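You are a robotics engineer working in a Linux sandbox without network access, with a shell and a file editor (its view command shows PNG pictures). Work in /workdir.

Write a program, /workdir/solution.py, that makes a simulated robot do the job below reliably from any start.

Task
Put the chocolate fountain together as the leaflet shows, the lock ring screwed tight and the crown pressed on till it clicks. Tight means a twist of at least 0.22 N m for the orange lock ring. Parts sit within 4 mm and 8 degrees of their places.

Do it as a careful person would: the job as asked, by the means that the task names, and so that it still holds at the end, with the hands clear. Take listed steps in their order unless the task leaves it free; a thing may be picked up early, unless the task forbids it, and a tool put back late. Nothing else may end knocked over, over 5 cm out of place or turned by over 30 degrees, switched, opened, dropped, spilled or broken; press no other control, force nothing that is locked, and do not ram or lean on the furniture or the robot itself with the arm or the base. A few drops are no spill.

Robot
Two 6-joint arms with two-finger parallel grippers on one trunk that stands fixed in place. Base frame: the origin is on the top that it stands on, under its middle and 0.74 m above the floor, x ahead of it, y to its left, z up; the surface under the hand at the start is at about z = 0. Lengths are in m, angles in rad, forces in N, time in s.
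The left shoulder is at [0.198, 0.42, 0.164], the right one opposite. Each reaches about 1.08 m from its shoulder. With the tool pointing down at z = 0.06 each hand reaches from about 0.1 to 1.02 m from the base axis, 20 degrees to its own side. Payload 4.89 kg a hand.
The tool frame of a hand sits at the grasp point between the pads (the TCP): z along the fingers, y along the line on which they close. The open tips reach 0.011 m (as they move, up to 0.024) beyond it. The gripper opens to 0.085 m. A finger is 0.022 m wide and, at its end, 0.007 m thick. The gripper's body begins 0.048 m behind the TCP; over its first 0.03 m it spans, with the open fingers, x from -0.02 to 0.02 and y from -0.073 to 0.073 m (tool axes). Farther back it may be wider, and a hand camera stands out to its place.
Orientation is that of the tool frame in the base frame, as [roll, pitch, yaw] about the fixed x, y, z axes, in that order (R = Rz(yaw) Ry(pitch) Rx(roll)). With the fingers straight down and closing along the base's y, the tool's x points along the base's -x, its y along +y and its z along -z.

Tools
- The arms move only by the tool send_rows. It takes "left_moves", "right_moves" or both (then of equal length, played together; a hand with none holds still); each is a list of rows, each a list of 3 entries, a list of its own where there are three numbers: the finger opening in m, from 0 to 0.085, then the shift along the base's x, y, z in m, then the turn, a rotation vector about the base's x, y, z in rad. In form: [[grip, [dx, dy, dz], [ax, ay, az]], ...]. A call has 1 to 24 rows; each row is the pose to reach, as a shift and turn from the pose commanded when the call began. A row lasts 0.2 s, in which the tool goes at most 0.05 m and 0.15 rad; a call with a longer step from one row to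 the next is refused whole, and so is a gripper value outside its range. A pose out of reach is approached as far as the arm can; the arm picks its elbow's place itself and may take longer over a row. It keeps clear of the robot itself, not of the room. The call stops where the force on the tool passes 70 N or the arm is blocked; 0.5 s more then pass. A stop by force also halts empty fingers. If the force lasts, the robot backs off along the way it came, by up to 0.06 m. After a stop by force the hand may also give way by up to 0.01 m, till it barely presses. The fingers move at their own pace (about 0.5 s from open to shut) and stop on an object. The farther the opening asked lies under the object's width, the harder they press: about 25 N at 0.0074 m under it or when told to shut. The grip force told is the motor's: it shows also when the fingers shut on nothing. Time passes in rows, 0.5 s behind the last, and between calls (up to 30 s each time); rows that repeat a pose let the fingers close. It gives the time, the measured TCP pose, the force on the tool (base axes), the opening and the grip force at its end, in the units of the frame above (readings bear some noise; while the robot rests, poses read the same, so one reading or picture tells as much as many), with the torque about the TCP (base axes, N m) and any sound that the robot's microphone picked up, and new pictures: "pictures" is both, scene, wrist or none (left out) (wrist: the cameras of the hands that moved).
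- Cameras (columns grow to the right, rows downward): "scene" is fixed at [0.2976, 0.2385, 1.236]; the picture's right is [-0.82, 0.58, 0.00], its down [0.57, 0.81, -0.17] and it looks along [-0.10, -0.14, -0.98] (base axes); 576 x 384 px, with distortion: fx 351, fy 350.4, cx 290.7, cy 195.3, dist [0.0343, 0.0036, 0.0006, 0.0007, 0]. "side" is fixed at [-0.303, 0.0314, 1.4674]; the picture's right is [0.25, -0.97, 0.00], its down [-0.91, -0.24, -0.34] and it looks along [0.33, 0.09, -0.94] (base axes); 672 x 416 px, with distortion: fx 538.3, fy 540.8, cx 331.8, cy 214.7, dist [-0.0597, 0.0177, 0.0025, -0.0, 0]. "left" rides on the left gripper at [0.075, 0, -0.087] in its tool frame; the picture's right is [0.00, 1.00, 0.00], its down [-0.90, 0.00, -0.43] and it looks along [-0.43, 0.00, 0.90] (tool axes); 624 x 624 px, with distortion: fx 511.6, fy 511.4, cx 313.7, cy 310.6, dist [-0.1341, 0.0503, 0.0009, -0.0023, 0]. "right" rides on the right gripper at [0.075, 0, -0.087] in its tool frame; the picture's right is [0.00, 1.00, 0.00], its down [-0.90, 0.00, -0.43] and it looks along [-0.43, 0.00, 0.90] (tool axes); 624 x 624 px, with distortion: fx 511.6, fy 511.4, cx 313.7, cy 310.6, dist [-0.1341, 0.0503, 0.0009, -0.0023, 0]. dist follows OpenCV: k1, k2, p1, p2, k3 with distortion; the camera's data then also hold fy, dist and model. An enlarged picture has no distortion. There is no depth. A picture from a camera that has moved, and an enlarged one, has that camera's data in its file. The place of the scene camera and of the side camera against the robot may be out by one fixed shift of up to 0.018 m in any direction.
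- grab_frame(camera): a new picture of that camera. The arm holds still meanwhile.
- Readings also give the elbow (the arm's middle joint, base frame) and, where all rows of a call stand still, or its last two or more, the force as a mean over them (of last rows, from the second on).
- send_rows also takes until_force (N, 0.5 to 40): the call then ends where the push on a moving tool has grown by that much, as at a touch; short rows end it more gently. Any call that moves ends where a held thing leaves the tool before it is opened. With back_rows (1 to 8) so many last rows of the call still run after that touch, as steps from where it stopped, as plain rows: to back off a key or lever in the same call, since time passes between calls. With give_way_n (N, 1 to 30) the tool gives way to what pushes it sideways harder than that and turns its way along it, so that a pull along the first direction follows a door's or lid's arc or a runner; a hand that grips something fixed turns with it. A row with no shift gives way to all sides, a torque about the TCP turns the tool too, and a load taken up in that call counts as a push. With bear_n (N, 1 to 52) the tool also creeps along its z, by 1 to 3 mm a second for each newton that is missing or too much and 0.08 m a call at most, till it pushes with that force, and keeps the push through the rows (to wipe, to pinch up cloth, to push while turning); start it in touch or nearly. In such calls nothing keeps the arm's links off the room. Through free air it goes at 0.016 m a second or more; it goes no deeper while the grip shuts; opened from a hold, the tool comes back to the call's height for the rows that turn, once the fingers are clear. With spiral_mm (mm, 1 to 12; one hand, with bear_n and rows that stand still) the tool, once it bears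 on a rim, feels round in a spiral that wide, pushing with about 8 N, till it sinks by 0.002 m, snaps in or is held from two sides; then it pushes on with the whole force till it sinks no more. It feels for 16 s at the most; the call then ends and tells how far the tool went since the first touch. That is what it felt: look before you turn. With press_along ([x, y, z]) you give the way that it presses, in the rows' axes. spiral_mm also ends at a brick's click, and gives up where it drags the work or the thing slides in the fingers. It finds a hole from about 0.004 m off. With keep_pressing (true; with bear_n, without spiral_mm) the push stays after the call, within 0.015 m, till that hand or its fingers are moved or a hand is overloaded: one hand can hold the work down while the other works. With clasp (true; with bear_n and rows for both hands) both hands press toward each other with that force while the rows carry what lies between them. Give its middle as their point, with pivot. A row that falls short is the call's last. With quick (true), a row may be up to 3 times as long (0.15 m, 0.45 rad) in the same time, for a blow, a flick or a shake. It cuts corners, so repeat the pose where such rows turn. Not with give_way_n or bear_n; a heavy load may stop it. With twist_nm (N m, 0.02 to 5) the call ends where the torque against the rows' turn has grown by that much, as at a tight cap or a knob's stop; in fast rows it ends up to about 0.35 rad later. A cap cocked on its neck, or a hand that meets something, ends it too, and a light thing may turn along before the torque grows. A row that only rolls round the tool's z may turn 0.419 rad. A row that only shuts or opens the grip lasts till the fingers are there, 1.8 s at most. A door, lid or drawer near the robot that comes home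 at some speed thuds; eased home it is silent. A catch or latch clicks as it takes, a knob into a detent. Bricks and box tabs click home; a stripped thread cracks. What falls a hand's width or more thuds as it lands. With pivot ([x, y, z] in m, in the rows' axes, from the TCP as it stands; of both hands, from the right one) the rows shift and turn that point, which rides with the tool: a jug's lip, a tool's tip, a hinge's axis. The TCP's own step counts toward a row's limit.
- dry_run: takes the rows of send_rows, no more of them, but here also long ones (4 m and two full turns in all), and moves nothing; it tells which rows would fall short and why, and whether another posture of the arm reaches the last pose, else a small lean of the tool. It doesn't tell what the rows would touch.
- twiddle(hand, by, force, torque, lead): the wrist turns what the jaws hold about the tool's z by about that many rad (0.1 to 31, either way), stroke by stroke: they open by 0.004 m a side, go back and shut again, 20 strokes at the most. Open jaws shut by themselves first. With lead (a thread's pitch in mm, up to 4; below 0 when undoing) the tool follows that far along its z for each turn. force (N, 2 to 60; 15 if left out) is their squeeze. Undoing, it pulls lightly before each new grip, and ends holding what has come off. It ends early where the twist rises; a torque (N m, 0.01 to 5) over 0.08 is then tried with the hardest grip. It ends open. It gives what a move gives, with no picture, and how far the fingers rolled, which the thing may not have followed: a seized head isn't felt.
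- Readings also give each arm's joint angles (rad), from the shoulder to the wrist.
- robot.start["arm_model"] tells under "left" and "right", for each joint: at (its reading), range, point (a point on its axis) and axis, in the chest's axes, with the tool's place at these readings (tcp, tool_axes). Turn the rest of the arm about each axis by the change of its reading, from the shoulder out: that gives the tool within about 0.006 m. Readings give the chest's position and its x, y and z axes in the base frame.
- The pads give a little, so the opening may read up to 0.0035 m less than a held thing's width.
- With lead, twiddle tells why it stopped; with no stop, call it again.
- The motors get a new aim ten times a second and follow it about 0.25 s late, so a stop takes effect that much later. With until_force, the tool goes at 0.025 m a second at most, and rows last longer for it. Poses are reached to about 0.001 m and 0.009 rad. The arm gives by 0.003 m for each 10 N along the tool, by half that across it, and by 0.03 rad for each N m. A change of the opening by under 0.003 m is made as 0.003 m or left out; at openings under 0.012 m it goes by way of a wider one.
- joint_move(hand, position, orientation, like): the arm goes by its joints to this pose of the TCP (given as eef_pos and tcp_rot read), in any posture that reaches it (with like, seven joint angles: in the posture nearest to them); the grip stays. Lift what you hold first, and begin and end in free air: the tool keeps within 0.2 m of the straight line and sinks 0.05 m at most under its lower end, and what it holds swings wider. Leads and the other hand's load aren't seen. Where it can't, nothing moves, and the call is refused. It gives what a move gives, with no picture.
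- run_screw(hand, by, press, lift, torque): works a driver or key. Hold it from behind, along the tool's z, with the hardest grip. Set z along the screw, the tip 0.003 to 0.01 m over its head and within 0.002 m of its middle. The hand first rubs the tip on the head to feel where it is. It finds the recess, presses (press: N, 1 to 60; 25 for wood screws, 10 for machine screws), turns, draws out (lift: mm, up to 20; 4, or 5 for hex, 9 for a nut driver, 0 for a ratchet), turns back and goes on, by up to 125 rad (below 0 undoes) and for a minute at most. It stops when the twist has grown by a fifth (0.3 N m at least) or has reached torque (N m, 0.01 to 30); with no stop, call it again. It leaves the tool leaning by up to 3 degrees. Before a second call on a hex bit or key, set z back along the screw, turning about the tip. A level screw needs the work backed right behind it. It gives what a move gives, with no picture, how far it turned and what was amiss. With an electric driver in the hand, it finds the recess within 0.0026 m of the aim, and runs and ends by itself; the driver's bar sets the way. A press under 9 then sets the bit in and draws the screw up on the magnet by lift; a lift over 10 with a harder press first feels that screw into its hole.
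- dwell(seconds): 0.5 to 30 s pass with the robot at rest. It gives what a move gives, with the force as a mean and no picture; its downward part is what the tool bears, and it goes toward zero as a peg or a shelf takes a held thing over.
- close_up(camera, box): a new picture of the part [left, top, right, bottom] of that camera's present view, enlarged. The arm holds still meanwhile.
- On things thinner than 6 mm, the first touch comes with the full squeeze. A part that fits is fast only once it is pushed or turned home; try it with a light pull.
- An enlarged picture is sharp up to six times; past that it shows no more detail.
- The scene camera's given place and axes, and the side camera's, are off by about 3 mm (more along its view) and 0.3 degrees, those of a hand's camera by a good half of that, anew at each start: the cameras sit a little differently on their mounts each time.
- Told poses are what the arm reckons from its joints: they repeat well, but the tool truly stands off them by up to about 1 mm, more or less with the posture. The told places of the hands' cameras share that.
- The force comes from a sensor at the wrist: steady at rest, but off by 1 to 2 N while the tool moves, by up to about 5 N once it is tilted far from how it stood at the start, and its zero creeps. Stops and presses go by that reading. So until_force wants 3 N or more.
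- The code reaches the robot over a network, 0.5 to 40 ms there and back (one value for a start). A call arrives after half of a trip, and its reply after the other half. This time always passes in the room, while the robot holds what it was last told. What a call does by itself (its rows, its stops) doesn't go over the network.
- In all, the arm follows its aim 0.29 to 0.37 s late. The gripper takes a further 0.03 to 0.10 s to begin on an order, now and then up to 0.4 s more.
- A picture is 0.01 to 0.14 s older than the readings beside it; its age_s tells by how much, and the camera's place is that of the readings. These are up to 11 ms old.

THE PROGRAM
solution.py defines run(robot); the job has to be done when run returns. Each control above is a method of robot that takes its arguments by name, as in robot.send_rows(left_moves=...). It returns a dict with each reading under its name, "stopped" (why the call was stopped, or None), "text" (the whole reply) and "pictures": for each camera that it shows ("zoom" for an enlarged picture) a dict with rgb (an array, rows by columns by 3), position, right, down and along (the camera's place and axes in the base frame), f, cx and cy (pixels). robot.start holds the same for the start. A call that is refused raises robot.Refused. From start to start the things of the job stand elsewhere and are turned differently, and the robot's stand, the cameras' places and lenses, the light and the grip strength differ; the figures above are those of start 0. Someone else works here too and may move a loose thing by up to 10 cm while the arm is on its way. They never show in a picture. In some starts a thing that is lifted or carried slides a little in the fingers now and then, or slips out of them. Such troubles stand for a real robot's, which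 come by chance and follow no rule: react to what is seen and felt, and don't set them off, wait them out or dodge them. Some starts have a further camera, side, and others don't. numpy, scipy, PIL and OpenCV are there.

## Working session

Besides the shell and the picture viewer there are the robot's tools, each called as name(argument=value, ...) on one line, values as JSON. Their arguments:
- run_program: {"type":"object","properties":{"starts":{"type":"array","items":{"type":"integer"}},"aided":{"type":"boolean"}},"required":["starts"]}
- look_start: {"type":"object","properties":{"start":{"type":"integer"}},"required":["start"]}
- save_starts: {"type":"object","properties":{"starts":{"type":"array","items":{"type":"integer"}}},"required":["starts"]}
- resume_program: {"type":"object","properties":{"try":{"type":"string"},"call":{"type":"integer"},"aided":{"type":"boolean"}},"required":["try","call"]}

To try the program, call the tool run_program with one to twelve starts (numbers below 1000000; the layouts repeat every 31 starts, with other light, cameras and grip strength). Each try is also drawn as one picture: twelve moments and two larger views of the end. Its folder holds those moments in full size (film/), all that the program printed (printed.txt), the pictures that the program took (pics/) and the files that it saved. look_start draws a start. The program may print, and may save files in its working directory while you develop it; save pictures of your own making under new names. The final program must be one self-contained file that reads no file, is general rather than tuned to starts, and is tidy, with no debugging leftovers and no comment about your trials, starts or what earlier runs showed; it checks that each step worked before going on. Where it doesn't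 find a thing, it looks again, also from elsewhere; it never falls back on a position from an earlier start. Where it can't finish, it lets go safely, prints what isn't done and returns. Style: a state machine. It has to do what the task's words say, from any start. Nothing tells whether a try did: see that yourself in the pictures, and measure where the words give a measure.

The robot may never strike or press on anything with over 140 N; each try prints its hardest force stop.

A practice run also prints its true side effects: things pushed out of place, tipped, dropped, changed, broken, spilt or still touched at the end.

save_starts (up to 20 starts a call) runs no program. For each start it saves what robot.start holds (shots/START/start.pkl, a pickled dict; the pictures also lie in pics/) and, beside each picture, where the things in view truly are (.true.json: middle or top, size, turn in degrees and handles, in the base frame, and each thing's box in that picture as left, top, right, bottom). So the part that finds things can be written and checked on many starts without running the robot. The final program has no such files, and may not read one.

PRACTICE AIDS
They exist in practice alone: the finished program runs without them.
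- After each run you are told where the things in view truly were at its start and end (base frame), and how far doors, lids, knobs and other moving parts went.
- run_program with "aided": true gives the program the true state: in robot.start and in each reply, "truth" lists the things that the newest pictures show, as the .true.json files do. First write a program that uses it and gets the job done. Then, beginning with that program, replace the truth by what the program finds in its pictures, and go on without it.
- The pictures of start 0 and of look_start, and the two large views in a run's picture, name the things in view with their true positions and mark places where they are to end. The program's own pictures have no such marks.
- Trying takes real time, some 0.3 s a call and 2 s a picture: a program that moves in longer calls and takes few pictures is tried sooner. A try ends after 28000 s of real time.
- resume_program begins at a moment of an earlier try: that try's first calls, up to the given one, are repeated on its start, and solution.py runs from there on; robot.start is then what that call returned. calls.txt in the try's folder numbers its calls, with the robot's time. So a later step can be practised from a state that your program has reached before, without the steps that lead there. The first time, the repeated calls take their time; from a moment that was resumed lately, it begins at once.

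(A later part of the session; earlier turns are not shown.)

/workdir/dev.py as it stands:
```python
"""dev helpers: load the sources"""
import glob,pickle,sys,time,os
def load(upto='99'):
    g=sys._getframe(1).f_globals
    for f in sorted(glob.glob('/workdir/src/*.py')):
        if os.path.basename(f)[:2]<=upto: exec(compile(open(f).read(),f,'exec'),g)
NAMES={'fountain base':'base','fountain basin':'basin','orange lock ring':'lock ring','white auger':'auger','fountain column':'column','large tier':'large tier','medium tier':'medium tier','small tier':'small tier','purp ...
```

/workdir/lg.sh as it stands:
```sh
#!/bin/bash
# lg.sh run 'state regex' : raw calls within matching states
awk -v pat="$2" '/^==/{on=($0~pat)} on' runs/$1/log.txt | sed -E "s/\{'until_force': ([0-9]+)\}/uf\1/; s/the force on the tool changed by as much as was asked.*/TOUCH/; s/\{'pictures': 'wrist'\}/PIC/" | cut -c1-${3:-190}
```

run_program(starts=[29,26,134,124,132,135,151,140,154,127,141,148], aided=true)

```text
start 29: the program ran to its end; ended at 604 s after 219 calls; force stops 0; side effects: none; picture: runs/020_start29/film.png
truly, at the start (base frame, m): fountain base middle [0.074, 0.172, 0.046], turned 99.0 degrees; fountain basin middle [0.33, 0.457, 0.016], turned 70.0 degrees; white auger middle [0.41, -0.114, 0.082], turned -76.0 degrees; fountain column middle [0.344, 0.062, 0.071], turned 128.0 degrees; large tier middle [0.176, -0.054, 0.018], turned 50.0 degrees; medium tier middle [0.362, -0.259, 0.017], turned 176.0 degrees; small tier middle [0.185, -0.296, 0.015], turned -132.0 degrees; orange lock ring middle [0.149, 0.511, 0.007], turned -171.0 degrees; purple crown middle [0.453, 0.25, 0.012], turned 168.0 degrees; leaflet middle [0.647, 0.204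, 0.133], turned -94.0 degrees; milk pan middle [0.63, -0.41, 0.049], turned -90.0 degrees; drying block middle [0.401, -0.079, 0.015], turned -76.0 degrees
truly, at the end (base frame, m): fountain base middle [0.074, 0.171, 0.046], turned 92.0 degrees; fountain basin middle [0.074, 0.171, 0.071], turned -26.0 degrees; white auger middle [0.074, 0.171, 0.134], turned -76.0 degrees; fountain column middle [0.074, 0.171, 0.143], turned 157.0 degrees; large tier middle [0.075, 0.171, 0.121], turned 50.0 degrees; medium tier middle [0.075, 0.171, 0.154], turned 176.0 degrees; small tier middle [0.074, 0.171, 0.184], turned 123.0 degrees; orange lock ring middle [0.074, 0.171, 0.084], turned 99.0 degrees; purple crown middle [0.074, 0.171, 0.216], turned -163.0 degrees; milk pan middle [0.63, -0.41, 0.049], turned -90.0 degrees
basin: fitted, +0.8 mm and 0.2 degrees off its seat
lock ring: fitted, -0.2 mm and 0.4 degrees off its seat
auger: fitted, -0.9 mm and 5.2 degrees off its seat
column: fitted, +1.8 mm and 0.6 degrees off its seat
large tier: fitted, +0.7 mm and 0.1 degrees off its seat
medium tier: fitted, +0.8 mm and 0.8 degrees off its seat
small tier: fitted, +0.6 mm and 0.6 degrees off its seat
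crown: fitted, +0.1 mm and 0.1 degrees off its seat
The fountain is put together.

start 26: the program ran to its end; ended at 557 s after 123 calls; force stops 0; side effects: none; picture: runs/020_start26/film.png
truly, at the start (base frame, m): fountain base middle [0.232, 0.149, 0.046], turned -97.0 degrees; fountain basin middle [0.313, 0.461, 0.016], turned 92.0 degrees; white auger middle [0.351, -0.087, 0.082], turned -94.0 degrees; fountain column middle [0.391, 0.257, 0.071], turned -60.0 degrees; large tier middle [0.173, -0.024, 0.018], turned 179.0 degrees; medium tier middle [0.389, -0.234, 0.017], turned -32.0 degrees; small tier middle [0.219, -0.228, 0.015], turned 175.0 degrees; orange lock ring middle [0.11, 0.294, 0.007], turned -132.0 degrees; purple crown middle [0.481, 0.019, 0.012], turned 166.0 degrees; leaflet middle [0.652, 0.153, 0.133], turned -86.0 degrees; milk pan middle [0.63, -0.36, 0.049], turned -90.0 degrees; drying block middle [0.353, -0.051, 0.015], turned -94.0 degrees
truly, at the end (base frame, m): fountain base middle [0.232, 0.15, 0.046], turned -99.0 degrees; fountain basin middle [0.231, 0.149, 0.071], turned 14.0 degrees; white auger middle [0.231, 0.15, 0.134], turned -79.0 degrees; fountain column middle [0.231, 0.149, 0.143], turned -89.0 degrees; large tier middle [0.123, -0.011, 0.018], turned -180.0 degrees; medium tier middle [0.389, -0.234, 0.017], turned -32.0 degrees; small tier middle [0.219, -0.228, 0.015], turned 175.0 degrees; orange lock ring middle [0.232, 0.15, 0.084], turned -142.0 degrees; purple crown middle [0.481, 0.019, 0.012], turned 166.0 degrees
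basin: fitted, -0.2 mm and 0.1 degrees off its seat
lock ring: fitted, -0.4 mm and 0.9 degrees off its seat
auger: fitted, -0.8 mm and 5.8 degrees off its seat
column: fitted, +0.5 mm and 0.2 degrees off its seat
large tier: it is not where it was
large tier: no arm can bring it to the fountain
large tier: no arm can bring it to the fountain
large tier: no arm can bring it to the fountain
large tier: no arm can bring it to the fountain
large tier: no arm can bring it to the fountain
large tier: no arm can bring it to the fountain
large tier: no arm can bring it to the fountain
large tier: no arm can bring it to the fountain
large tier: no arm can bring it to the fountain
large tier: no arm can bring it to the fountain
Not done: large tier, medium tier, small tier, crown

start 134: the program ran to its end; ended at 579 s after 216 calls; force stops 0; side effects: none; picture: runs/020_start134/film.png
truly, at the start (base frame, m): fountain base middle [0.234, 0.23, 0.046], turned 83.0 degrees; fountain basin middle [0.403, 0.582, 0.016], turned -167.0 degrees; white auger middle [0.413, -0.029, 0.082], turned -114.0 degrees; fountain column middle [0.307, 0.387, 0.071], turned -100.0 degrees; large tier middle [0.282, 0.02, 0.018], turned 3.0 degrees; medium tier middle [0.411, -0.186, 0.017], turned -129.0 degrees; small tier middle [0.22, -0.211, 0.015], turned -159.0 degrees; orange lock ring middle [0.231, 0.608, 0.007], turned 116.0 degrees; purple crown middle [0.426, 0.266, 0.012], turned -32.0 degrees; leaflet middle [0.629, 0.126, 0.133], turned -87.0 degrees; drying block middle [0.427, 0.004, 0.015], turned -114.0 degrees; milk pan middle [0.68, -0.31, 0.049], turned -90.0 degrees
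truly, at the end (base frame, m): fountain base middle [0.233, 0.23, 0.046], turned 82.0 degrees; fountain basin middle [0.233, 0.23, 0.071], turned 131.0 degrees; white auger middle [0.233, 0.23, 0.134], turned -84.0 degrees; fountain column middle [0.233, 0.23, 0.143], turned -145.0 degrees; large tier middle [0.233, 0.231, 0.121], turned 19.0 degrees; medium tier middle [0.233, 0.23, 0.154], turned -99.0 degrees; small tier middle [0.233, 0.231, 0.184], turned -113.0 degrees; orange lock ring middle [0.233, 0.23, 0.084], turned 18.0 degrees; purple crown middle [0.233, 0.23, 0.216], turned -17.0 degrees
basin: fitted, +0.4 mm and 0.3 degrees off its seat
lock ring: fitted, +0.6 mm and 0.7 degrees off its seat
auger: fitted, +0.2 mm and 5.4 degrees off its seat
column: fitted, +0.4 mm and 0.2 degrees off its seat
large tier: fitted, +0.9 mm and 0.5 degrees off its seat
medium tier: it is not where it was
medium tier: fitted, +1.3 mm and 0.9 degrees off its seat
small tier: fitted, +1.0 mm and 0.9 degrees off its seat
crown: fitted, +1.2 mm and 0.5 degrees off its seat
The fountain is put together.

start 124: the program ran to its end; ended at 308 s after 98 calls; force stops 0; side effects: none; picture: runs/020_start124/film.png
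truly, at the start (base frame, m): fountain base middle [0.235, 0.164, 0.046], turned -180.0 degrees; fountain basin middle [0.268, 0.378, 0.016], turned 175.0 degrees; white auger middle [0.413, 0.008, 0.082], turned -92.0 degrees; fountain column middle [0.028, -0.128, 0.071], turned -30.0 degrees; large tier middle [0.229, -0.026, 0.018], turned -128.0 degrees; medium tier middle [0.409, -0.196, 0.017], turned 70.0 degrees; small tier middle [0.137, -0.248, 0.015], turned 88.0 degrees; orange lock ring middle [0.087, 0.572, 0.007], turned 134.0 degrees; purple crown middle [0.339, 0.544, 0.012], turned -138.0 degrees; leaflet middle [0.636, 0.15, 0.133], turned -86.0 degrees; drying block middle [0.415, 0.044, 0.015], turned -92.0 degrees; milk pan middle [0.63, -0.41, 0.049], turned -90.0 degrees
truly, at the end (base frame, m): fountain base middle [0.234, 0.164, 0.046], turned 170.0 degrees; fountain basin middle [0.234, 0.165, 0.071], turned 120.0 degrees; white auger middle [0.231, 0.168, 0.134], turned -92.0 degrees; fountain column middle [0.028, -0.128, 0.071], turned -30.0 degrees; large tier middle [0.229, -0.026, 0.018], turned -128.0 degrees; medium tier middle [0.409, -0.196, 0.017], turned 70.0 degrees; small tier middle [0.137, -0.248, 0.015], turned 88.0 degrees; orange lock ring middle [0.234, 0.164, 0.084], turned -32.0 degrees; purple crown middle [0.339, 0.544, 0.012], turned -138.0 degrees; milk pan middle [0.63, -0.41, 0.049], turned -90.0 degrees
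basin: fitted, +0.8 mm and 0.1 degrees off its seat
lock ring: fitted, -1.2 mm and 0.4 degrees off its seat
auger: fitted, -0.3 mm and 3.4 degrees off its seat
column: the right camera does not see the fountain
column: the right camera does not see the fountain
column: the right camera does not see the fountain
column: the right camera does not see the fountain
column: the right camera does not see the fountain
column: the right camera does not see the fountain
column: the right camera does not see the fountain
column: the right camera does not see the fountain
column: the right camera does not see the fountain
column: the right camera does not see the fountain
column: the right camera does not see the fountain
Not done: column, large tier, medium tier, small tier, crown

start 132: the program ran to its end; ended at 510 s after 187 calls; force stops 0; side effects: none; picture: runs/020_start132/film.png
truly, at the start (base frame, m): fountain base middle [0.407, 0.214, 0.046], turned -88.0 degrees; fountain basin middle [0.369, 0.45, 0.016], turned 16.0 degrees; white auger middle [0.404, -0.026, 0.082], turned -97.0 degrees; fountain column middle [0.501, -0.088, 0.071], turned 15.0 degrees; large tier middle [0.281, -0.039, 0.018], turned 3.0 degrees; medium tier middle [0.382, -0.301, 0.017], turned 133.0 degrees; small tier middle [0.116, -0.058, 0.015], turned -75.0 degrees; orange lock ring middle [0.179, 0.486, 0.007], turned 5.0 degrees; purple crown middle [0.234, 0.216, 0.012], turned 139.0 degrees; leaflet middle [0.666, 0.232, 0.133], turned -82.0 degrees; drying block middle [0.409, 0.01, 0.015], turned -97.0 degrees; milk pan middle [0.68, -0.36, 0.049], turned -90.0 degrees
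truly, at the end (base frame, m): fountain base middle [0.406, 0.215, 0.046], turned -99.0 degrees; fountain basin middle [0.406, 0.214, 0.071], turned -39.0 degrees; white auger middle [0.406, 0.214, 0.134], turned -66.0 degrees; fountain column middle [0.406, 0.215, 0.143], turned 45.0 degrees; large tier middle [0.406, 0.215, 0.121], turned 32.0 degrees; medium tier middle [0.406, 0.215, 0.154], turned 178.0 degrees; small tier middle [0.406, 0.215, 0.184], turned -17.0 degrees; orange lock ring middle [0.406, 0.215, 0.084], turned -89.0 degrees; purple crown middle [0.406, 0.215, 0.216], turned 153.0 degrees
basin: fitted, +0.1 mm and 0.2 degrees off its seat
lock ring: fitted, -1.5 mm and 0.6 degrees off its seat
auger: fitted, -0.3 mm and 0.3 degrees off its seat
column: fitted, +0.3 mm and 0.1 degrees off its seat
large tier: fitted, +0.5 mm and 0.6 degrees off its seat
medium tier: fitted, +0.4 mm and 0.5 degrees off its seat
small tier: fitted, +0.2 mm and 0.7 degrees off its seat
crown: fitted, -0.9 mm and 0.5 degrees off its seat
The fountain is put together.

start 135: the program ran to its end; ended at 707 s after 295 calls; force stops 0; side effects: none; picture: runs/020_start135/film.png
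truly, at the start (base frame, m): fountain base middle [0.351, -0.013, 0.046], turned -87.0 degrees; fountain basin middle [0.341, 0.212, 0.016], turned -107.0 degrees; white auger middle [0.375, -0.249, 0.082], turned -102.0 degrees; fountain column middle [0.502, -0.241, 0.071], turned -59.0 degrees; large tier middle [0.162, -0.179, 0.018], turned -111.0 degrees; medium tier middle [0.433, -0.414, 0.017], turned -145.0 degrees; small tier middle [0.236, -0.352, 0.015], turned -89.0 degrees; orange lock ring middle [0.006, 0.283, 0.007], turned 79.0 degrees; purple crown middle [0.121, 0.159, 0.012], turned 27.0 degrees; leaflet middle [0.614, 0.095, 0.133], turned -98.0 degrees; milk pan middle [0.63, -0.56, 0.049], turned -90.0 degrees; drying block middle [0.383, -0.214, 0.015], turned -102.0 degrees
truly, at the end (base frame, m): fountain base middle [0.35, -0.012, 0.046], turned -91.0 degrees; fountain basin middle [0.35, -0.012, 0.071], turned -125.0 degrees; white auger middle [0.349, -0.012, 0.134], turned -87.0 degrees; fountain column middle [0.35, -0.012, 0.143], turned -29.0 degrees; large tier middle [0.35, -0.012, 0.121], turned -110.0 degrees; medium tier middle [0.35, -0.012, 0.154], turned -90.0 degrees; small tier middle [0.35, -0.012, 0.184], turned -44.0 degrees; orange lock ring middle [0.35, -0.012, 0.084], turned 112.0 degrees; purple crown middle [0.119, 0.157, 0.012], turned 28.0 degrees; milk pan middle [0.63, -0.56, 0.049], turned -90.0 degrees
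basin: fitted, +0.5 mm and 0.1 degrees off its seat
lock ring: fitted, -0.3 mm and 0.6 degrees off its seat
auger: it is not where it was
auger: it is not where it was
auger: it is not where it was
auger: it is not where it was
auger: it is not where it was
auger: it is not where it was
auger: it is not where it was
auger: fitted, -0.6 mm and 6.3 degrees off its seat
column: fitted, +0.5 mm and 0.1 degrees off its seat
large tier: fitted, +0.6 mm and 0.2 degrees off its seat
medium tier: fitted, +0.3 mm and 0.7 degrees off its seat
small tier: fitted, +1.1 mm and 0.4 degrees off its seat
crown: it can't be made out in the hand
crown: it can't be made out in the hand
crown: it can't be made out in the hand
crown: it can't be made out in the hand
crown: it can't be made out in the hand
crown: it can't be made out in the hand
crown: it can't be made out in the hand
crown: it can't be made out in the hand
crown: it can't be made out in the hand
crown: it can't be made out in the hand
crown: it can't be made out in the hand
crown: it can't be made out in the hand
Not done: crown

start 151: the program ran to its end; ended at 574 s after 226 calls; force stops 0; side effects: none; picture: runs/020_start151/film.png
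truly, at the start (base frame, m): fountain base middle [0.26, 0.131, 0.046], turned -102.0 degrees; fountain basin middle [0.226, 0.336, 0.016], turned 88.0 degrees; white auger middle [0.472, -0.009, 0.082], turned -84.0 degrees; fountain column middle [0.361, 0.324, 0.071], turned -41.0 degrees; large tier middle [0.26, -0.081, 0.018], turned 177.0 degrees; medium tier middle [0.367, -0.255, 0.017], turned 173.0 degrees; small tier middle [0.125, -0.245, 0.015], turned 110.0 degrees; orange lock ring middle [0.13, 0.537, 0.007], turned 26.0 degrees; purple crown middle [0.421, 0.486, 0.012], turned -5.0 degrees; leaflet middle [0.629, 0.008, 0.133], turned -89.0 degrees; drying block middle [0.469, 0.027, 0.015], turned -84.0 degrees; milk pan middle [0.68, -0.41, 0.049], turned -90.0 degrees
truly, at the end (base frame, m): fountain base middle [0.259, 0.131, 0.046], turned -105.0 degrees; fountain basin middle [0.259, 0.131, 0.071], turned 41.0 degrees; white auger middle [0.472, -0.009, 0.082], turned -84.0 degrees; fountain column middle [0.361, 0.324, 0.071], turned -41.0 degrees; large tier middle [0.26, -0.081, 0.018], turned 177.0 degrees; medium tier middle [0.367, -0.255, 0.017], turned 173.0 degrees; small tier middle [0.125, -0.245, 0.015], turned 110.0 degrees; orange lock ring middle [0.259, 0.131, 0.084], turned -104.0 degrees; purple crown middle [0.421, 0.486, 0.012], turned -5.0 degrees
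basin: fitted, -0.1 mm and 0.1 degrees off its seat
lock ring: fitted, -1.2 mm and 0.1 degrees off its seat
auger: it is not where it was
auger: it is not where it was
auger: it is not where it was
auger: it is not where it was
auger: it is not where it was
auger: it is not where it was
auger: it is not where it was
auger: it is not where it was
auger: it is not where it was
auger: it is not where it was
auger: it is not where it was
Not done: auger, column, large tier, medium tier, small tier, crown

start 140: the program ran to its end; ended at 452 s after 172 calls; force stops 0; side effects: none; picture: runs/020_start140/film.png
truly, at the start (base frame, m): fountain base middle [0.438, 0.066, 0.046], turned 142.0 degrees; fountain basin middle [0.162, 0.116, 0.016], turned 101.0 degrees; white auger middle [0.458, -0.203, 0.082], turned -99.0 degrees; fountain column middle [0.234, -0.091, 0.071], turned -170.0 degrees; large tier middle [0.196, -0.255, 0.018], turned -99.0 degrees; medium tier middle [0.228, -0.501, 0.017], turned -79.0 degrees; small tier middle [0.598, -0.359, 0.015], turned 9.0 degrees; orange lock ring middle [0.291, 0.272, 0.007], turned -46.0 degrees; purple crown middle [0.389, 0.256, 0.012], turned -173.0 degrees; drying block middle [0.464, -0.168, 0.015], turned -99.0 degrees; leaflet middle [0.691, -0.047, 0.133], turned -97.0 degrees; milk pan middle [0.68, -0.61, 0.049], turned -90.0 degrees
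truly, at the end (base frame, m): fountain base middle [0.437, 0.067, 0.046], turned 139.0 degrees; fountain basin middle [0.437, 0.067, 0.071], turned 114.0 degrees; white auger middle [0.458, -0.203, 0.082], turned -99.0 degrees; fountain column middle [0.234, -0.091, 0.071], turned -170.0 degrees; large tier middle [0.196, -0.255, 0.018], turned -99.0 degrees; medium tier middle [0.228, -0.501, 0.017], turned -79.0 degrees; small tier middle [0.598, -0.359, 0.015], turned 9.0 degrees; orange lock ring middle [0.437, 0.067, 0.084], turned -85.0 degrees; purple crown middle [0.389, 0.256, 0.012], turned -173.0 degrees
basin: fitted, +0.4 mm and 0.2 degrees off its seat
lock ring: fitted, -1.4 mm and 0.3 degrees off its seat
auger: it is not where it was
auger: it is not where it was
auger: it is not where it was
auger: it is not where it was
auger: it is not where it was
auger: it is not where it was
auger: it is not where it was
auger: it is not where it was
auger: it is not where it was
auger: it is not where it was
auger: it is not where it was
Not done: auger, column, large tier, medium tier, small tier, crown

start 154: the program ran to its end; ended at 700 s after 276 calls; force stops 0; side effects: none; picture: runs/020_start154/film.png
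truly, at the start (base frame, m): fountain base middle [0.343, 0.207, 0.046], turned -93.0 degrees; fountain basin middle [0.306, 0.449, 0.016], turned -120.0 degrees; white auger middle [0.45, -0.041, 0.082], turned -114.0 degrees; fountain column middle [0.512, 0.232, 0.071], turned 4.0 degrees; large tier middle [0.246, 0.033, 0.018], turned 165.0 degrees; medium tier middle [0.472, -0.199, 0.017], turned 88.0 degrees; small tier middle [0.288, -0.173, 0.015], turned -148.0 degrees; orange lock ring middle [0.46, 0.691, 0.007], turned 40.0 degrees; purple crown middle [0.491, 0.4, 0.012], turned -129.0 degrees; leaflet middle [0.678, 0.247, 0.133], turned -81.0 degrees; drying block middle [0.465, -0.008, 0.015], turned -114.0 degrees; milk pan middle [0.68, -0.31, 0.049], turned -90.0 degrees
truly, at the end (base frame, m): fountain base middle [0.341, 0.208, 0.046], turned -102.0 degrees; fountain basin middle [0.341, 0.209, 0.071], turned 171.0 degrees; white auger middle [0.341, 0.208, 0.134], turned -103.0 degrees; fountain column middle [0.341, 0.208, 0.143], turned -15.0 degrees; large tier middle [0.341, 0.208, 0.121], turned -162.0 degrees; medium tier middle [0.472, -0.199, 0.017], turned 88.0 degrees; small tier middle [0.288, -0.173, 0.015], turned -148.0 degrees; orange lock ring middle [0.341, 0.208, 0.084], turned -34.0 degrees; purple crown middle [0.491, 0.4, 0.012], turned -129.0 degrees
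basin: the left arm was stopped: stopped in row 6 (left hand): the held thing left the tool; the commanded pose is now the measured one
basin: fitted, +0.6 mm and 0.1 degrees off its seat
lock ring: fitted, +0.5 mm and 0.8 degrees off its seat
auger: fitted, +0.7 mm and 0.7 degrees off its seat
column: fitted, +0.1 mm and 0.2 degrees off its seat
large tier: it does not sit in its place
large tier: it is not where it was
large tier: it is not on the fountain
large tier: can't find the large tier
large tier: it is not on the fountain
large tier: can't find the large tier
large tier: it is not on the fountain
large tier: can't find the large tier
large tier: it is not on the fountain
large tier: can't find the large tier
large tier: it is not on the fountain
Not done: large tier, medium tier, small tier, crown

start 127: the program ran to its end; ended at 506 s after 189 calls; force stops 0; side effects: none; picture: runs/020_start127/film.png
truly, at the start (base frame, m): fountain base middle [0.314, -0.042, 0.046], turned -52.0 degrees; fountain basin middle [0.111, 0.209, 0.016], turned 57.0 degrees; white auger middle [0.439, -0.349, 0.082], turned -95.0 degrees; fountain column middle [0.11, -0.187, 0.071], turned 61.0 degrees; large tier middle [0.303, -0.285, 0.018], turned -170.0 degrees; medium tier middle [0.409, -0.497, 0.017], turned 110.0 degrees; small tier middle [0.224, -0.477, 0.015], turned -60.0 degrees; orange lock ring middle [0.415, 0.243, 0.007], turned -85.0 degrees; purple crown middle [0.465, -0.069, 0.012], turned 6.0 degrees; drying block middle [0.443, -0.314, 0.015], turned -95.0 degrees; leaflet middle [0.665, -0.021, 0.133], turned -82.0 degrees; milk pan middle [0.68, -0.61, 0.049], turned -90.0 degrees
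truly, at the end (base frame, m): fountain base middle [0.314, -0.041, 0.046], turned -59.0 degrees; fountain basin middle [0.314, -0.041, 0.071], turned 50.0 degrees; white auger middle [0.313, -0.041, 0.134], turned -81.0 degrees; fountain column middle [0.314, -0.041, 0.143], turned 91.0 degrees; large tier middle [0.314, -0.041, 0.121], turned -140.0 degrees; medium tier middle [0.314, -0.041, 0.154], turned -175.0 degrees; small tier middle [0.314, -0.041, 0.184], turned 31.0 degrees; orange lock ring middle [0.314, -0.041, 0.084], turned -143.0 degrees; purple crown middle [0.314, -0.041, 0.216], turned 21.0 degrees
basin: fitted, +0.4 mm and 0.0 degrees off its seat
lock ring: fitted, -1.9 mm and 0.4 degrees off its seat
auger: fitted, -0.6 mm and 0.2 degrees off its seat
column: fitted, +0.2 mm and 0.2 degrees off its seat
large tier: fitted, +0.8 mm and 0.7 degrees off its seat
medium tier: fitted, +0.8 mm and 0.8 degrees off its seat
small tier: fitted, +1.3 mm and 0.4 degrees off its seat
crown: fitted, +0.7 mm and 0.2 degrees off its seat
The fountain is put together.

start 141: the program ran to its end; ended at 625 s after 252 calls; force stops 0; side effects: none; picture: runs/020_start141/film.png
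truly, at the start (base frame, m): fountain base middle [0.378, 0.142, 0.046], turned 104.0 degrees; fountain basin middle [0.294, 0.385, 0.016], turned -13.0 degrees; white auger middle [0.442, -0.09, 0.082], turned -80.0 degrees; fountain column middle [0.514, -0.251, 0.071], turned -89.0 degrees; large tier middle [0.301, -0.072, 0.018], turned -89.0 degrees; medium tier middle [0.385, -0.278, 0.017], turned 6.0 degrees; small tier middle [0.164, -0.127, 0.015], turned -9.0 degrees; orange lock ring middle [0.129, 0.564, 0.007], turned 40.0 degrees; purple crown middle [0.357, 0.548, 0.012], turned 144.0 degrees; drying block middle [0.436, -0.055, 0.015], turned -80.0 degrees; leaflet middle [0.66, 0.183, 0.133], turned -75.0 degrees; milk pan middle [0.68, -0.41, 0.049], turned -90.0 degrees
truly, at the end (base frame, m): fountain base middle [0.378, 0.143, 0.046], turned 104.0 degrees; fountain basin middle [0.378, 0.142, 0.071], turned -58.0 degrees; white auger middle [0.378, 0.143, 0.134], turned -62.0 degrees; fountain column middle [0.378, 0.143, 0.143], turned -60.0 degrees; large tier middle [0.378, 0.143, 0.121], turned -60.0 degrees; medium tier middle [0.378, 0.143, 0.154], turned 35.0 degrees; small tier middle [0.378, 0.143, 0.184], turned -11.0 degrees; orange lock ring middle [0.378, 0.143, 0.084], turned -89.0 degrees; purple crown middle [0.359, 0.546, 0.012], turned 150.0 degrees
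basin: the left arm was stopped: stopped in row 6 (left hand): the held thing left the tool; the commanded pose is now the measured one
basin: fitted, +0.6 mm and 0.1 degrees off its seat
lock ring: fitted, +0.3 mm and 0.8 degrees off its seat
auger: fitted, +0.3 mm and 0.3 degrees off its seat
column: fitted, +1.2 mm and 0.3 degrees off its seat
large tier: fitted, +0.3 mm and 1.3 degrees off its seat
medium tier: fitted, +0.5 mm and 0.4 degrees off its seat
small tier: the left arm was stopped: stopped in row 5 (left hand): the held thing left the tool; the commanded pose is now the measured one
small tier: it is not where it was
small tier: fitted, +0.5 mm and 0.1 degrees off its seat
crown: it can't be made out in the hand
crown: it can't be made out in the hand
crown: it can't be made out in the hand
crown: it can't be made out in the hand
crown: it can't be made out in the hand
crown: it can't be made out in the hand
crown: it can't be made out in the hand
crown: it can't be made out in the hand
crown: it can't be made out in the hand
crown: it can't be made out in the hand
crown: it can't be made out in the hand
crown: it can't be made out in the hand
Not done: crown

start 148: the program ran to its end; ended at 541 s after 206 calls; force stops 0; side effects: none; picture: runs/020_start148/film.png
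truly, at the start (base frame, m): fountain base middle [0.343, 0.022, 0.046], turned -92.0 degrees; fountain basin middle [0.376, 0.241, 0.016], turned 149.0 degrees; white auger middle [0.502, -0.208, 0.082], turned -73.0 degrees; fountain column middle [0.468, 0.07, 0.071], turned 84.0 degrees; large tier middle [0.339, -0.16, 0.018], turned -108.0 degrees; medium tier middle [0.334, -0.374, 0.017], turned -17.0 degrees; small tier middle [0.047, -0.253, 0.015], turned 50.0 degrees; orange lock ring middle [0.318, 0.406, 0.007], turned 95.0 degrees; purple crown middle [0.245, 0.405, 0.012], turned 59.0 degrees; leaflet middle [0.652, -0.028, 0.133], turned -90.0 degrees; milk pan middle [0.68, -0.51, 0.049], turned -90.0 degrees; drying block middle [0.492, -0.174, 0.015], turned -73.0 degrees
truly, at the end (base frame, m): fountain base middle [0.342, 0.021, 0.046], turned -102.0 degrees; fountain basin middle [0.342, 0.021, 0.071], turned 139.0 degrees; white auger middle [0.342, 0.021, 0.134], turned -43.0 degrees; fountain column middle [0.342, 0.021, 0.143], turned 84.0 degrees; large tier middle [0.342, 0.021, 0.121], turned -93.0 degrees; medium tier middle [0.342, 0.021, 0.154], turned 43.0 degrees; small tier middle [0.342, 0.021, 0.184], turned 35.0 degrees; orange lock ring middle [0.342, 0.021, 0.084], turned 63.0 degrees; purple crown middle [0.342, 0.021, 0.216], turned -15.0 degrees
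basin: fitted, -0.1 mm and 0.1 degrees off its seat
lock ring: fitted, +0.5 mm and 0.6 degrees off its seat
auger: it is not where it was
auger: fitted, -0.2 mm and 1.6 degrees off its seat
column: fitted, +0.1 mm and 0.2 degrees off its seat
large tier: fitted, +0.8 mm and 0.4 degrees off its seat
medium tier: fitted, +1.0 mm and 0.2 degrees off its seat
small tier: fitted, +1.3 mm and 0.3 degrees off its seat
crown: fitted, -0.0 mm and 0.7 degrees off its seat
The fountain is put together.
```

```bash
cd /workdir && cat plan_m.txt; for r in 151 140 135; do echo "-- $r"; grep -n 'fit#.*auger' runs/020_start$r/log.txt | head -7 | cut -c1-180; done; echo; for r in 135 141; do grep 'fit#.*crown' runs/020_start$r/log.txt | head -6 | cut -c1-180; ./lg.sh 020_start$r 'approach crown|grasp crown' | head -6; done; ./lg.sh 020_start124 'choose column' | head -20 | cut -c1-170;  grep 'fit#.*large' runs/020_start154/log.txt | head -16 | cut -c1-180
```

```text
10 | loc l-28 via [0.4  0.15] | bas l -9 | loc l -9 | aug l +9 | col l+30 | lar l-37 | med l -9 | sma r-18 b-5 | cro r -9 b-5 21s 2
18 | col r+60 1.0/0.0 via [0.5 0. ] | bas r -9 | loc r-37 | aug r +9 | col r +9 | lar r-37 | med r -9 | sma r -9 | cro l-28 19s 2
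29 | loc l-37 via [0.45 0.  ] | cro l-18 via [0.25 0.15] | bas l -9 | loc l-18 | aug l +9 | col l+20 | lar l-37 | med l -9 | sma r-18 b35 | cro r-18 b35 65s 2
 3 | bas l-18 | loc l -9 | aug l +9 | col NONE [ 0.148 -0.249] | lar r-37 | med r -9 | sma r-28 | cro r -9 70s 3
10 | loc l-18 via [0.4  0.15] | bas l -9 | loc l -9 | aug l +9 | col l+20 | lar l-37 | med l -9 | sma r -9 b-5 | cro r -9 b-5 24s 3
18 | col r+60 1.0/0.1 via [0.5 0. ] | bas r -9 | loc r -9 | aug r +9 | col r +9 | lar r-37 | med r -9 | sma r-18 | cro l-18 20s 3
29 | loc l+38 via [0.45 0.  ] | bas l-18 | loc l-18 | aug l +9 | col l +9 | lar l-37 | med l -9 | sma r-18 b35 | cro r -9 b35 39s 3
10 | loc l-28 via [0.4  0.15] | bas l -9 | loc l -9 | aug l +9 | col l+30 | lar l-37 | med l -9 | sma l -9 | cro l -9 45s 4
19 | bas r -9 | loc r -9 | aug r +9 | col NONE [0.104 0.006] | lar r-37 | med r -9 | sma r -9 | cro l-28 58s 4
18 | col r+60 1.0/0.0 via [0.5 0. ] | bas r -9 | loc NONE [0.117 0.028] | aug r +9 | col r +9 | lar r-37 | med r -9 | sma r-28 1.0/0.0 | cro l -9 69s 4
29 | loc l-37 1.0/0.0 via [0.45 0.  ] | cro l-18 via [0.25 0.15] | bas l -9 | loc l -9 | aug l +9 | col l +9 | lar l-37 | med l-18 | sma r-28 b35 | cro r -9 b35 70s 4
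 1 | bas l-18 | loc l-18 | aug l +9 | col NONE [ 0.22  -0.257] | lar l-37 | med l -9 | sma l-18 | cro l-18 81s 5
10 | loc l-28 via [0.4  0.15] | bas l-18 | loc l -9 | aug l +9 | col l +9 | lar l-37 | med l -9 | sma r-18 b-5 | cro r -9 b-5 25s 5
16 | bas NONE [0.162 0.018] | loc l -9 | aug l +9 | col l +9 | lar r-37 | med r -9 | sma r -9 | cro r -9 33s 5
18 | col r+60 1.0/0.0 via [0.5 0. ] | bas r -9 | loc r-37 b-90 | aug r +9 | col r +9 | lar r-37 | med r -9 | sma r-28 | cro l -9 24s 5
-- 151
14:   fit#0 <genexpr> auger e=0.73 c=0.72 d=0.66 p=[475.7 -10.3   6. ] moved=[-12.3  -8.4   0. ] lean=0.2 true_err [ 3.4 -1.3 -0.5] tilt 0
121:   fit#21 <genexpr> auger e=0.75 c=0.68 d=0.53 p=[473.1  -8.    6. ] moved=[-2.5  2.3  0. ] lean=0.2 true_err [ 0.9  0.9 -0.5] tilt 0
126:   fit#22 <genexpr> auger e=0.65 c=0.15 d=0.40 p=[473.9  -7.9   6. ] moved=[ 0.7  0.  -0. ] lean=0.2 true_err [ 1.7  1.  -0.5] tilt 0
136:   fit#23 <genexpr> auger e=0.41 c=0.19 d=0.69 p=[480.3  -6.9   6. ] moved=[ -6.  -11.7   0. ] lean=0.0 true_err [ 8.4  2.2 -0.5] tilt 0
139:   fit#24 locate_resting auger e=0.24 c=-0.09 d=0.69 p=[540.6 107.3   7.9] moved=[-17.4   6.4   0. ] lean=90.0 true_err [ 28.2  52.5 -74.1] tilt 0
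146:   fit#25 locate_resting auger e=0.23 c=-0.12 d=0.59 p=[582.2 125.8   7.9] moved=[ 7.1 -3.7 -0. ] lean=90.0 true_err [ 64.7  74.6 -74.1] tilt 0
149:   fit#26 locate_resting auger e=0.22 c=-0.05 d=0.71 p=[493.4 -12.7   7.9] moved=[ 15.2 -16.3   0. ] lean=90.0 true_err [ 58.8  61.8 -74.1] tilt 0
-- 140
111:   fit#19 <genexpr> auger e=0.85 c=0.78 d=0.51 p=[ 457.6 -203.5    6. ] moved=[ 3.8 -0.4 -0. ] lean=0.1 true_err [-0.4 -0.4 -0.5] tilt 0
116:   fit#20 <genexpr> auger e=0.70 c=0.06 d=0.37 p=[ 457.9 -202.8    6. ] moved=[ 0.3  0.7 -0. ] lean=0.0 true_err [-0.2  0.2 -0.5] tilt 0
130:   fit#21 <genexpr> auger e=0.79 c=0.78 d=0.55 p=[ 457.9 -203.4    6. ] moved=[5.4 0.9 0. ] lean=0.1 true_err [-0.1 -0.4 -0.5] tilt 0
135:   fit#22 <genexpr> auger e=0.73 c=0.09 d=0.37 p=[ 457.8 -203.     6. ] moved=[-0.1  0.4 -0. ] lean=0.1 true_err [-0.2 -0.1 -0.5] tilt 0
149:   fit#23 <genexpr> auger e=0.86 c=0.75 d=0.53 p=[ 457.3 -203.     6. ] moved=[4. 1. 0.] lean=0.1 true_err [-0.5 -0.1 -0.5] tilt 0
154:   fit#24 <genexpr> auger e=0.73 c=0.09 d=0.35 p=[ 457.7 -202.8    6. ] moved=[ 0.3  0.2 -0. ] lean=0.1 true_err [-0.3  0.1 -0.5] tilt 0
168:   fit#25 <genexpr> auger e=0.88 c=0.75 d=0.51 p=[ 457.5 -202.9    6. ] moved=[4.5 1.4 0. ] lean=0.1 true_err [-0.4 -0.  -0.5] tilt 0
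-- 135
139:   fit#27 <genexpr> auger e=0.70 c=0.58 d=0.56 p=[ 375.8 -249.4    6. ] moved=[ 0.6 -2.8  0. ] lean=0.2 true_err [ 0.6 -0.3 -0.5] tilt 0
144:   fit#28 <genexpr> auger e=0.71 c=0.26 d=0.43 p=[ 376.3 -249.1    6. ] moved=[0.5 0.3 0. ] lean=0.3 true_err [ 0.9 -0.  -0.5] tilt 0
157:   fit#29 <genexpr> auger e=0.70 c=0.68 d=0.56 p=[ 375.8 -249.4    6. ] moved=[1.2 0.3 0. ] lean=0.2 true_err [ 0.6 -0.3 -0.5] tilt 0
162:   fit#30 <genexpr> auger e=0.69 c=0.24 d=0.40 p=[ 376.5 -249.     6. ] moved=[0.8 0.4 0. ] lean=0.4 true_err [ 1.1 -0.1 -0.5] tilt 0
175:   fit#31 <genexpr> auger e=0.74 c=0.58 d=0.57 p=[ 375.7 -249.4    6. ] moved=[ 0.7  0.5 -0. ] lean=0.1 true_err [ 0.6 -0.3 -0.5] tilt 0
180:   fit#32 <genexpr> auger e=0.68 c=0.26 d=0.41 p=[ 376.6 -249.1    6. ] moved=[0.9 0.4 0. ] lean=0.3 true_err [ 1.2 -0.2 -0.5] tilt 0
193:   fit#33 <genexpr> auger e=0.74 c=0.60 d=0.58 p=[ 375.6 -249.6    6. ] moved=[ 1.2  0.4 -0. ] lean=0.1 true_err [ 0.5 -0.4 -0.5] tilt 0

   fit#77 <genexpr> crown e=0.77 c=0.93 d=0.24 p=[120.7 158.3   0. ] moved=[ 1.5 -0.6  0. ] lean=0.0 true_err [-0.3 -0.7  0. ] tilt 0
   fit#78 <genexpr> crown e=0.42 c=0.95 d=0.19 p=[120.7 158.2   0.1] moved=[ 0.  -0.1  0.1] lean=0.0 true_err [-0.3 -0.8  0.1] tilt 0
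   fit#79 measure_hold crown e=0.25 c=0.83 d=0.30 p=[371.3 -33.6 234.6] moved=[ 0.5 -0.5  0.3] lean=0.0 true_err [ 1.3  0.4 -1.4] tilt 5
   fit#80 measure_hold crown e=0.27 c=0.71 d=0.44 p=[370.4 -32.7 238.1] moved=[-0.4  0.4  3.9] lean=0.7 true_err [0.5 1.2 2.1] tilt 5
   fit#81 measure_hold crown e=0.27 c=0.83 d=0.30 p=[371.6 -34.2 234.3] moved=[ 0.4 -0.3  0.3] lean=0.0 true_err [ 0.6 -0.2 -1.7] tilt 5
   fit#82 measure_hold crown e=0.34 c=0.75 d=0.42 p=[371.9 -35.8 234.5] moved=[ 0.6 -2.   0.5] lean=2.5 true_err [ 0.6 -1.4 -1.5] tilt 5
== approach crown t=627.6 call=245 cpu=68 left tilt -9 gap 0.012 at [0.122 0.156 0.027] spot None
  246 t=630.9  l13 [65,[-210.1,-370.0,4.1]]  -> [273.0,182.3,413.0] [3.138,-0.11,2.767] F[0.0,-0.3,0.6] M[0.06,-0.02,-0.04] w0.0655 g0.1  
  247 t=634.2  l13 [65,[-151.4,-25.9,-301.3]]  -> [121.5,156.9,111.1] [-3.136,-0.162,2.351] F[0.8,-0.9,0.9] M[0.14,0.05,-0.02] w0.0655 g0.1  
  248 t=635.0  l1 [65,[0.0,0.0,0.0]] PIC -> [121.6,156.9,111.2] [-3.136,-0.16,2.351] F[0.6,-1.0,1.0] M[0.14,0.03,-0.02] w0.0655 g0.1  
   fit#77 <genexpr> crown e=0.77 c=0.93 d=0.24 p=[120.7 158.3   0. ] moved=[ 1.5 -0.6  0. ] lean=0.0 true_err [-0.3 -0.7  0. ] tilt 0
== grasp crown t=640.1 call=251 cpu=68 
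   fit#0 <genexpr> crown e=0.71 c=0.84 d=0.33 p=[356.4 549.4   0. ] moved=[-0.3 -1.4  0. ] lean=0.0 true_err [-0.6  1.4  0. ] tilt 0
   fit#66 <genexpr> crown e=0.75 c=0.95 d=0.24 p=[356.3 548.6   0. ] moved=[-0.1 -0.8  0. ] lean=0.0 true_err [-0.7  0.6  0. ] tilt 0
   fit#67 <genexpr> crown e=0.46 c=0.98 d=0.19 p=[356.4 548.6   0.1] moved=[ 0.1 -0.   0.1] lean=0.0 true_err [-0.6  0.6  0.1] tilt 0
   fit#68 measure_hold crown e=0.27 c=0.76 d=0.30 p=[403.4 127.7 233.9] moved=[ 0.4 -0.2  0.3] lean=0.1 true_err [ 0.4  1.7 -1.1] tilt 7
   fit#69 measure_hold crown e=0.27 c=0.72 d=0.44 p=[402.4 127.9 236.3] moved=[-0.6  0.   2.7] lean=3.9 true_err [-1.2  2.3  1.2] tilt 7
   fit#70 measure_hold crown e=0.31 c=0.79 d=0.29 p=[403.3 126.  234.9] moved=[ 0.4 -0.2  0.4] lean=0.1 true_err [ 0.3  1.1 -1.1] tilt 7
== approach crown t=552.2 call=204 cpu=61 left tilt -9 gap 0.012 at [0.359 0.552 0.027] spot None
  205 t=555.2  l12 [65,[-75.4,-105.8,-296.7]]  -> [358.6,551.9,111.3] [-3.138,-0.157,-2.361] F[0.2,-0.2,-0.2] M[0.02,0.03,-0.01] w0.0655 g0.0  
  206 t=556.1  l1 [65,[0.0,0.0,0.0]] PIC -> [358.5,551.6,111.4] [-3.138,-0.155,-2.359] F[-0.4,-0.1,-0.3] M[0.0,-0.04,0.0] w0.0655 g0.1  
   fit#66 <genexpr> crown e=0.75 c=0.95 d=0.24 p=[356.3 548.6   0. ] moved=[-0.1 -0.8  0. ] lean=0.0 true_err [-0.7  0.6  0. ] tilt 0
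== grasp crown t=561.1 call=209 cpu=61 
  210 t=563.3  l2 [0,[0.0,0.0,0.0]]  -> [359.4,551.1,27.0] [3.141,-0.154,-2.351] F[0.0,-0.3,0.2] M[0.04,-0.01,-0.01] w0.0413 g22.5  
== choose column t=285.4 call=88 cpu=36 
PRINT column: the right camera does not see the fountain
== choose column t=287.7 call=89 cpu=37 
PRINT column: the right camera does not see the fountain
== choose column t=289.9 call=90 cpu=38 
PRINT column: the right camera does not see the fountain
== choose column t=292.2 call=91 cpu=39 
PRINT column: the right camera does not see the fountain
== choose column t=294.4 call=92 cpu=40 
PRINT column: the right camera does not see the fountain
== choose column t=296.6 call=93 cpu=41 
PRINT column: the right camera does not see the fountain
== choose column t=298.7 call=94 cpu=42 
PRINT column: the right camera does not see the fountain
== choose column t=300.9 call=95 cpu=43 
PRINT column: the right camera does not see the fountain
== choose column t=303.2 call=96 cpu=45 
PRINT column: the right camera does not see the fountain
== choose column t=305.4 call=97 cpu=46 
PRINT column: the right camera does not see the fountain
   fit#38 <genexpr> large tier e=0.80 c=0.89 d=0.20 p=[247.   32.8   0. ] moved=[-0.2  0.7  0. ] lean=0.0 true_err [ 1.  -0.2  0. ] tilt 0
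   fit#39 <genexpr> large tier e=0.93 c=0.97 d=0.12 p=[246.9  32.6  -0.1] moved=[-0.1 -0.1 -0.1] lean=0.0 true_err [ 0.9 -0.4 -0.1] tilt 0
   fit#40 measure_hold large tier e=0.80 c=0.98 d=0.20 p=[342.8 208.6 231.7] moved=[ 0.9 -0.2 -2. ] lean=0.6 true_err [ 0.6 -0.4  0.7] tilt 1
   fit#41 measure_hold large tier e=0.88 c=0.99 d=0.20 p=[342.8 208.8 230.8] moved=[ 0.8 -0.1 -2.9] lean=0.8 true_err [ 0.5 -0.3 -0.2] tilt 1
   fit#44 measure_fitted large tier e=0.35 c=0.71 d=0.51 p=[339.5 209.3 107.2] moved=[-0.2 -1.5  3.9] lean=0.6 true_err [-1.6  1.3  4.2] tilt 1
   fit#45 measure_fitted large tier e=0.58 c=0.61 d=0.58 p=[340.4 210.6 107.9] moved=[ 0.6 -0.3  4.6] lean=1.5 true_err [-0.3  2.9  4.9] tilt 1
   fit#46 measure_fitted large tier e=0.39 c=0.59 d=0.53 p=[340.1 210.5 101.3] moved=[ 0.4 -0.3 -2. ] lean=0.2 true_err [-0.8  2.5 -1.7] tilt 1
   fit#47 measure_fitted large tier e=0.68 c=0.99 d=0.44 p=[341.9 208.9 104.2] moved=[ 2.1 -1.9  0.9] lean=0.5 true_err [0.7 0.9 1.2] tilt 1
   fit#48 measure_fitted large tier e=0.31 c=-0.21 d=0.27 p=[340.2 210.  118.6] moved=[ 0.4 -0.8 15.3] lean=0.3 true_err [-0.8  2.1 15.6] tilt 1
   fit#49 measure_fitted large tier e=0.45 c=0.76 d=0.48 p=[339.7 209.2 106.2] moved=[-0.1 -1.6  2.9] lean=0.2 true_err [-1.3  1.1  3.2] tilt 1
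   fit#50 measure_fitted large tier e=0.53 c=0.63 d=0.50 p=[340.6 210.2 104.2] moved=[ 0.8 -0.6  0.9] lean=1.3 true_err [0.  2.2 1.2] tilt 1
   fit#51 measure_fitted large tier e=0.29 c=0.44 d=0.53 p=[339.7 210.4 104.8] moved=[-0.1 -0.4  1.5] lean=0.4 true_err [-1.2  2.5  1.8] tilt 1
   fit#52 <genexpr> large tier e=0.40 c=0.08 d=0.33 p=[626.  106.4   0. ] moved=[-4.1 -9.3  0. ] lean=0.0 true_err [ 285.  -101.6 -103. ] tilt 1
   fit#53 measure_fitted large tier e=0.38 c=0.59 d=0.53 p=[340.2 210.5 101.2] moved=[ 0.4 -0.3 -2.1] lean=0.3 true_err [-0.9  2.5 -1.8] tilt 1
   fit#54 measure_fitted large tier e=0.36 c=0.76 d=0.50 p=[339.4 209.3 107.9] moved=[-0.4 -1.5  4.6] lean=0.9 true_err [-1.9  1.2  4.9] tilt 1
   fit#55 measure_fitted large tier e=0.50 c=0.63 d=0.64 p=[340.4 210.2 104.8] moved=[ 0.6 -0.6  1.5] lean=1.6 true_err [-0.1  2.1  1.8] tilt 1
```

```bash
cd /workdir && python3 show.py 020_start140:20 020_start135:78 020_start135:79 020_start141:68 020_start154:44 020_start154:45; grep 'fit#4[0-3]' runs/020_start154/log.txt | cut -c1-180;  grep 'fit#.*fountain' runs/020_start154/log.txt | cut -c1-180 | head -14; ./lg.sh 020_start154 'insert large'; cat plan_m.txt | grep NONE | tail -n +6
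```

```text
   fit#40 measure_hold large tier e=0.80 c=0.98 d=0.20 p=[342.8 208.6 231.7] moved=[ 0.9 -0.2 -2. ] lean=0.6 true_err [ 0.6 -0.4  0.7] tilt 1
   fit#41 measure_hold large tier e=0.88 c=0.99 d=0.20 p=[342.8 208.8 230.8] moved=[ 0.8 -0.1 -2.9] lean=0.8 true_err [ 0.5 -0.3 -0.2] tilt 1
   fit#42 match_fountain fountain e=0.45 c=0.35 d=0.33 p=[339.8 210.8  -0. ] moved=[-2.4  2.4 -0. ] lean=0.0 true_err [-1.2  2.8 -0. ] tilt 0
   fit#43 match_fountain fountain e=0.40 c=0.40 d=0.33 p=[341.8 206.1  -0. ] moved=[-0.4 -2.3 -0. ] lean=0.0 true_err [ 0.8 -1.9 -0. ] tilt 0
   fit#0 match_fountain fountain e=0.81 c=0.83 d=0.23 p=[343.5 205.5   0.8] moved=[ 1.  -5.5  0.8] lean=0.0 true_err [ 0.5 -1.5  0.8] tilt 0
   fit#1 match_fountain fountain e=0.78 c=0.89 d=0.49 p=[345.8 208.1   0.7] moved=[ 3.2 -2.8  0.7] lean=0.0 true_err [2.8 1.1 0.7] tilt 0
   fit#2 match_fountain fountain e=0.76 c=0.93 d=0.23 p=[343.  210.    0.7] moved=[ 0.4 -0.9  0.8] lean=0.0 true_err [-0.   3.   0.7] tilt 0
   fit#3 match_fountain fountain e=0.79 c=0.79 d=0.49 p=[341.  208.3   0.7] moved=[-1.5 -2.6  0.7] lean=0.0 true_err [-2.   1.3  0.7] tilt 0
   fit#10 match_fountain fountain e=0.76 c=0.46 d=0.32 p=[343.4 207.7   0. ] moved=[ 0.1 -0.2  0. ] lean=0.0 true_err [0.4 0.7 0. ] tilt 0
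   fit#16 match_fountain fountain e=0.72 c=0.85 d=0.13 p=[343.5 208.2   0.2] moved=[0.  0.5 0.2] lean=0.0 true_err [0.5 1.2 0.2] tilt 0
   fit#19 match_fountain fountain e=0.80 c=0.85 d=0.12 p=[342.9 207.7   0.1] moved=[-0.5 -0.5  0.1] lean=0.0 true_err [0.9 0.7 0.1] tilt 0
   fit#28 match_fountain fountain e=0.88 c=0.93 d=0.22 p=[342.1 208.6   0. ] moved=[-0.9  1.   0. ] lean=0.0 true_err [1.1 0.6 0. ] tilt 0
   fit#36 match_fountain fountain e=0.89 c=0.88 d=0.31 p=[342.2 208.4   0.2] moved=[ 0.1 -0.2  0.2] lean=0.0 true_err [1.2 0.4 0.2] tilt 0
   fit#42 match_fountain fountain e=0.45 c=0.35 d=0.33 p=[339.8 210.8  -0. ] moved=[-2.4  2.4 -0. ] lean=0.0 true_err [-1.2  2.8 -0. ] tilt 0
   fit#43 match_fountain fountain e=0.40 c=0.40 d=0.33 p=[341.8 206.1  -0. ] moved=[-0.4 -2.3 -0. ] lean=0.0 true_err [ 0.8 -1.9 -0. ] tilt 0
== insert large tier t=377.9 call=129 cpu=48 
  130 t=380.1  l4 [0,[-2.4,2.4,-8.9]]  -> [347.3,209.2,273.9] [-3.133,-0.655,2.869] F[0.9,0.0,-0.1] M[0.06,0.05,0.02] w0.0451 g40.4  
  131 t=384.1  l17 [0,[-0.2,-0.1,-57.0]] uf5 -> [346.5,209.4,217.0] [-3.133,-0.655,2.869] F[1.0,0.4,-0.4] M[0.01,0.08,0.07] w0.0451 g40.9  
  132 t=388.2  l17 [0,[0.5,-0.4,-57.2]] uf5 -> [347.2,208.1,159.8] [3.14,-0.658,2.877] F[1.1,0.1,0.0] M[-0.02,0.0,0.06] w0.0451 g40.5  
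  133 t=390.1  l8 [0,[-0.2,0.9,-6.2]] uf4 -> [348.1,208.2,156.4] [-3.136,-0.663,2.873] F[1.7,-0.7,0.1] M[-0.03,0.04,0.08] w0.0451 g40.5 stopped in row 7 (left hand): TOUCH
  134 t=391.4  l2 [70,[0.0,0.0,0.0]]  -> [346.9,209.4,156.2] [-3.136,-0.663,2.873] F[0.9,0.3,0.5] M[0.03,0.07,0.04] w0.0696 g0.0  
  135 t=393.9  l9 [70,[0.0,0.0,107.8]]  -> [347.2,209.3,264.2] [-3.136,-0.662,2.873] F[0.9,0.5,0.1] M[0.01,0.11,0.05] w0.0696 g0.0  
```

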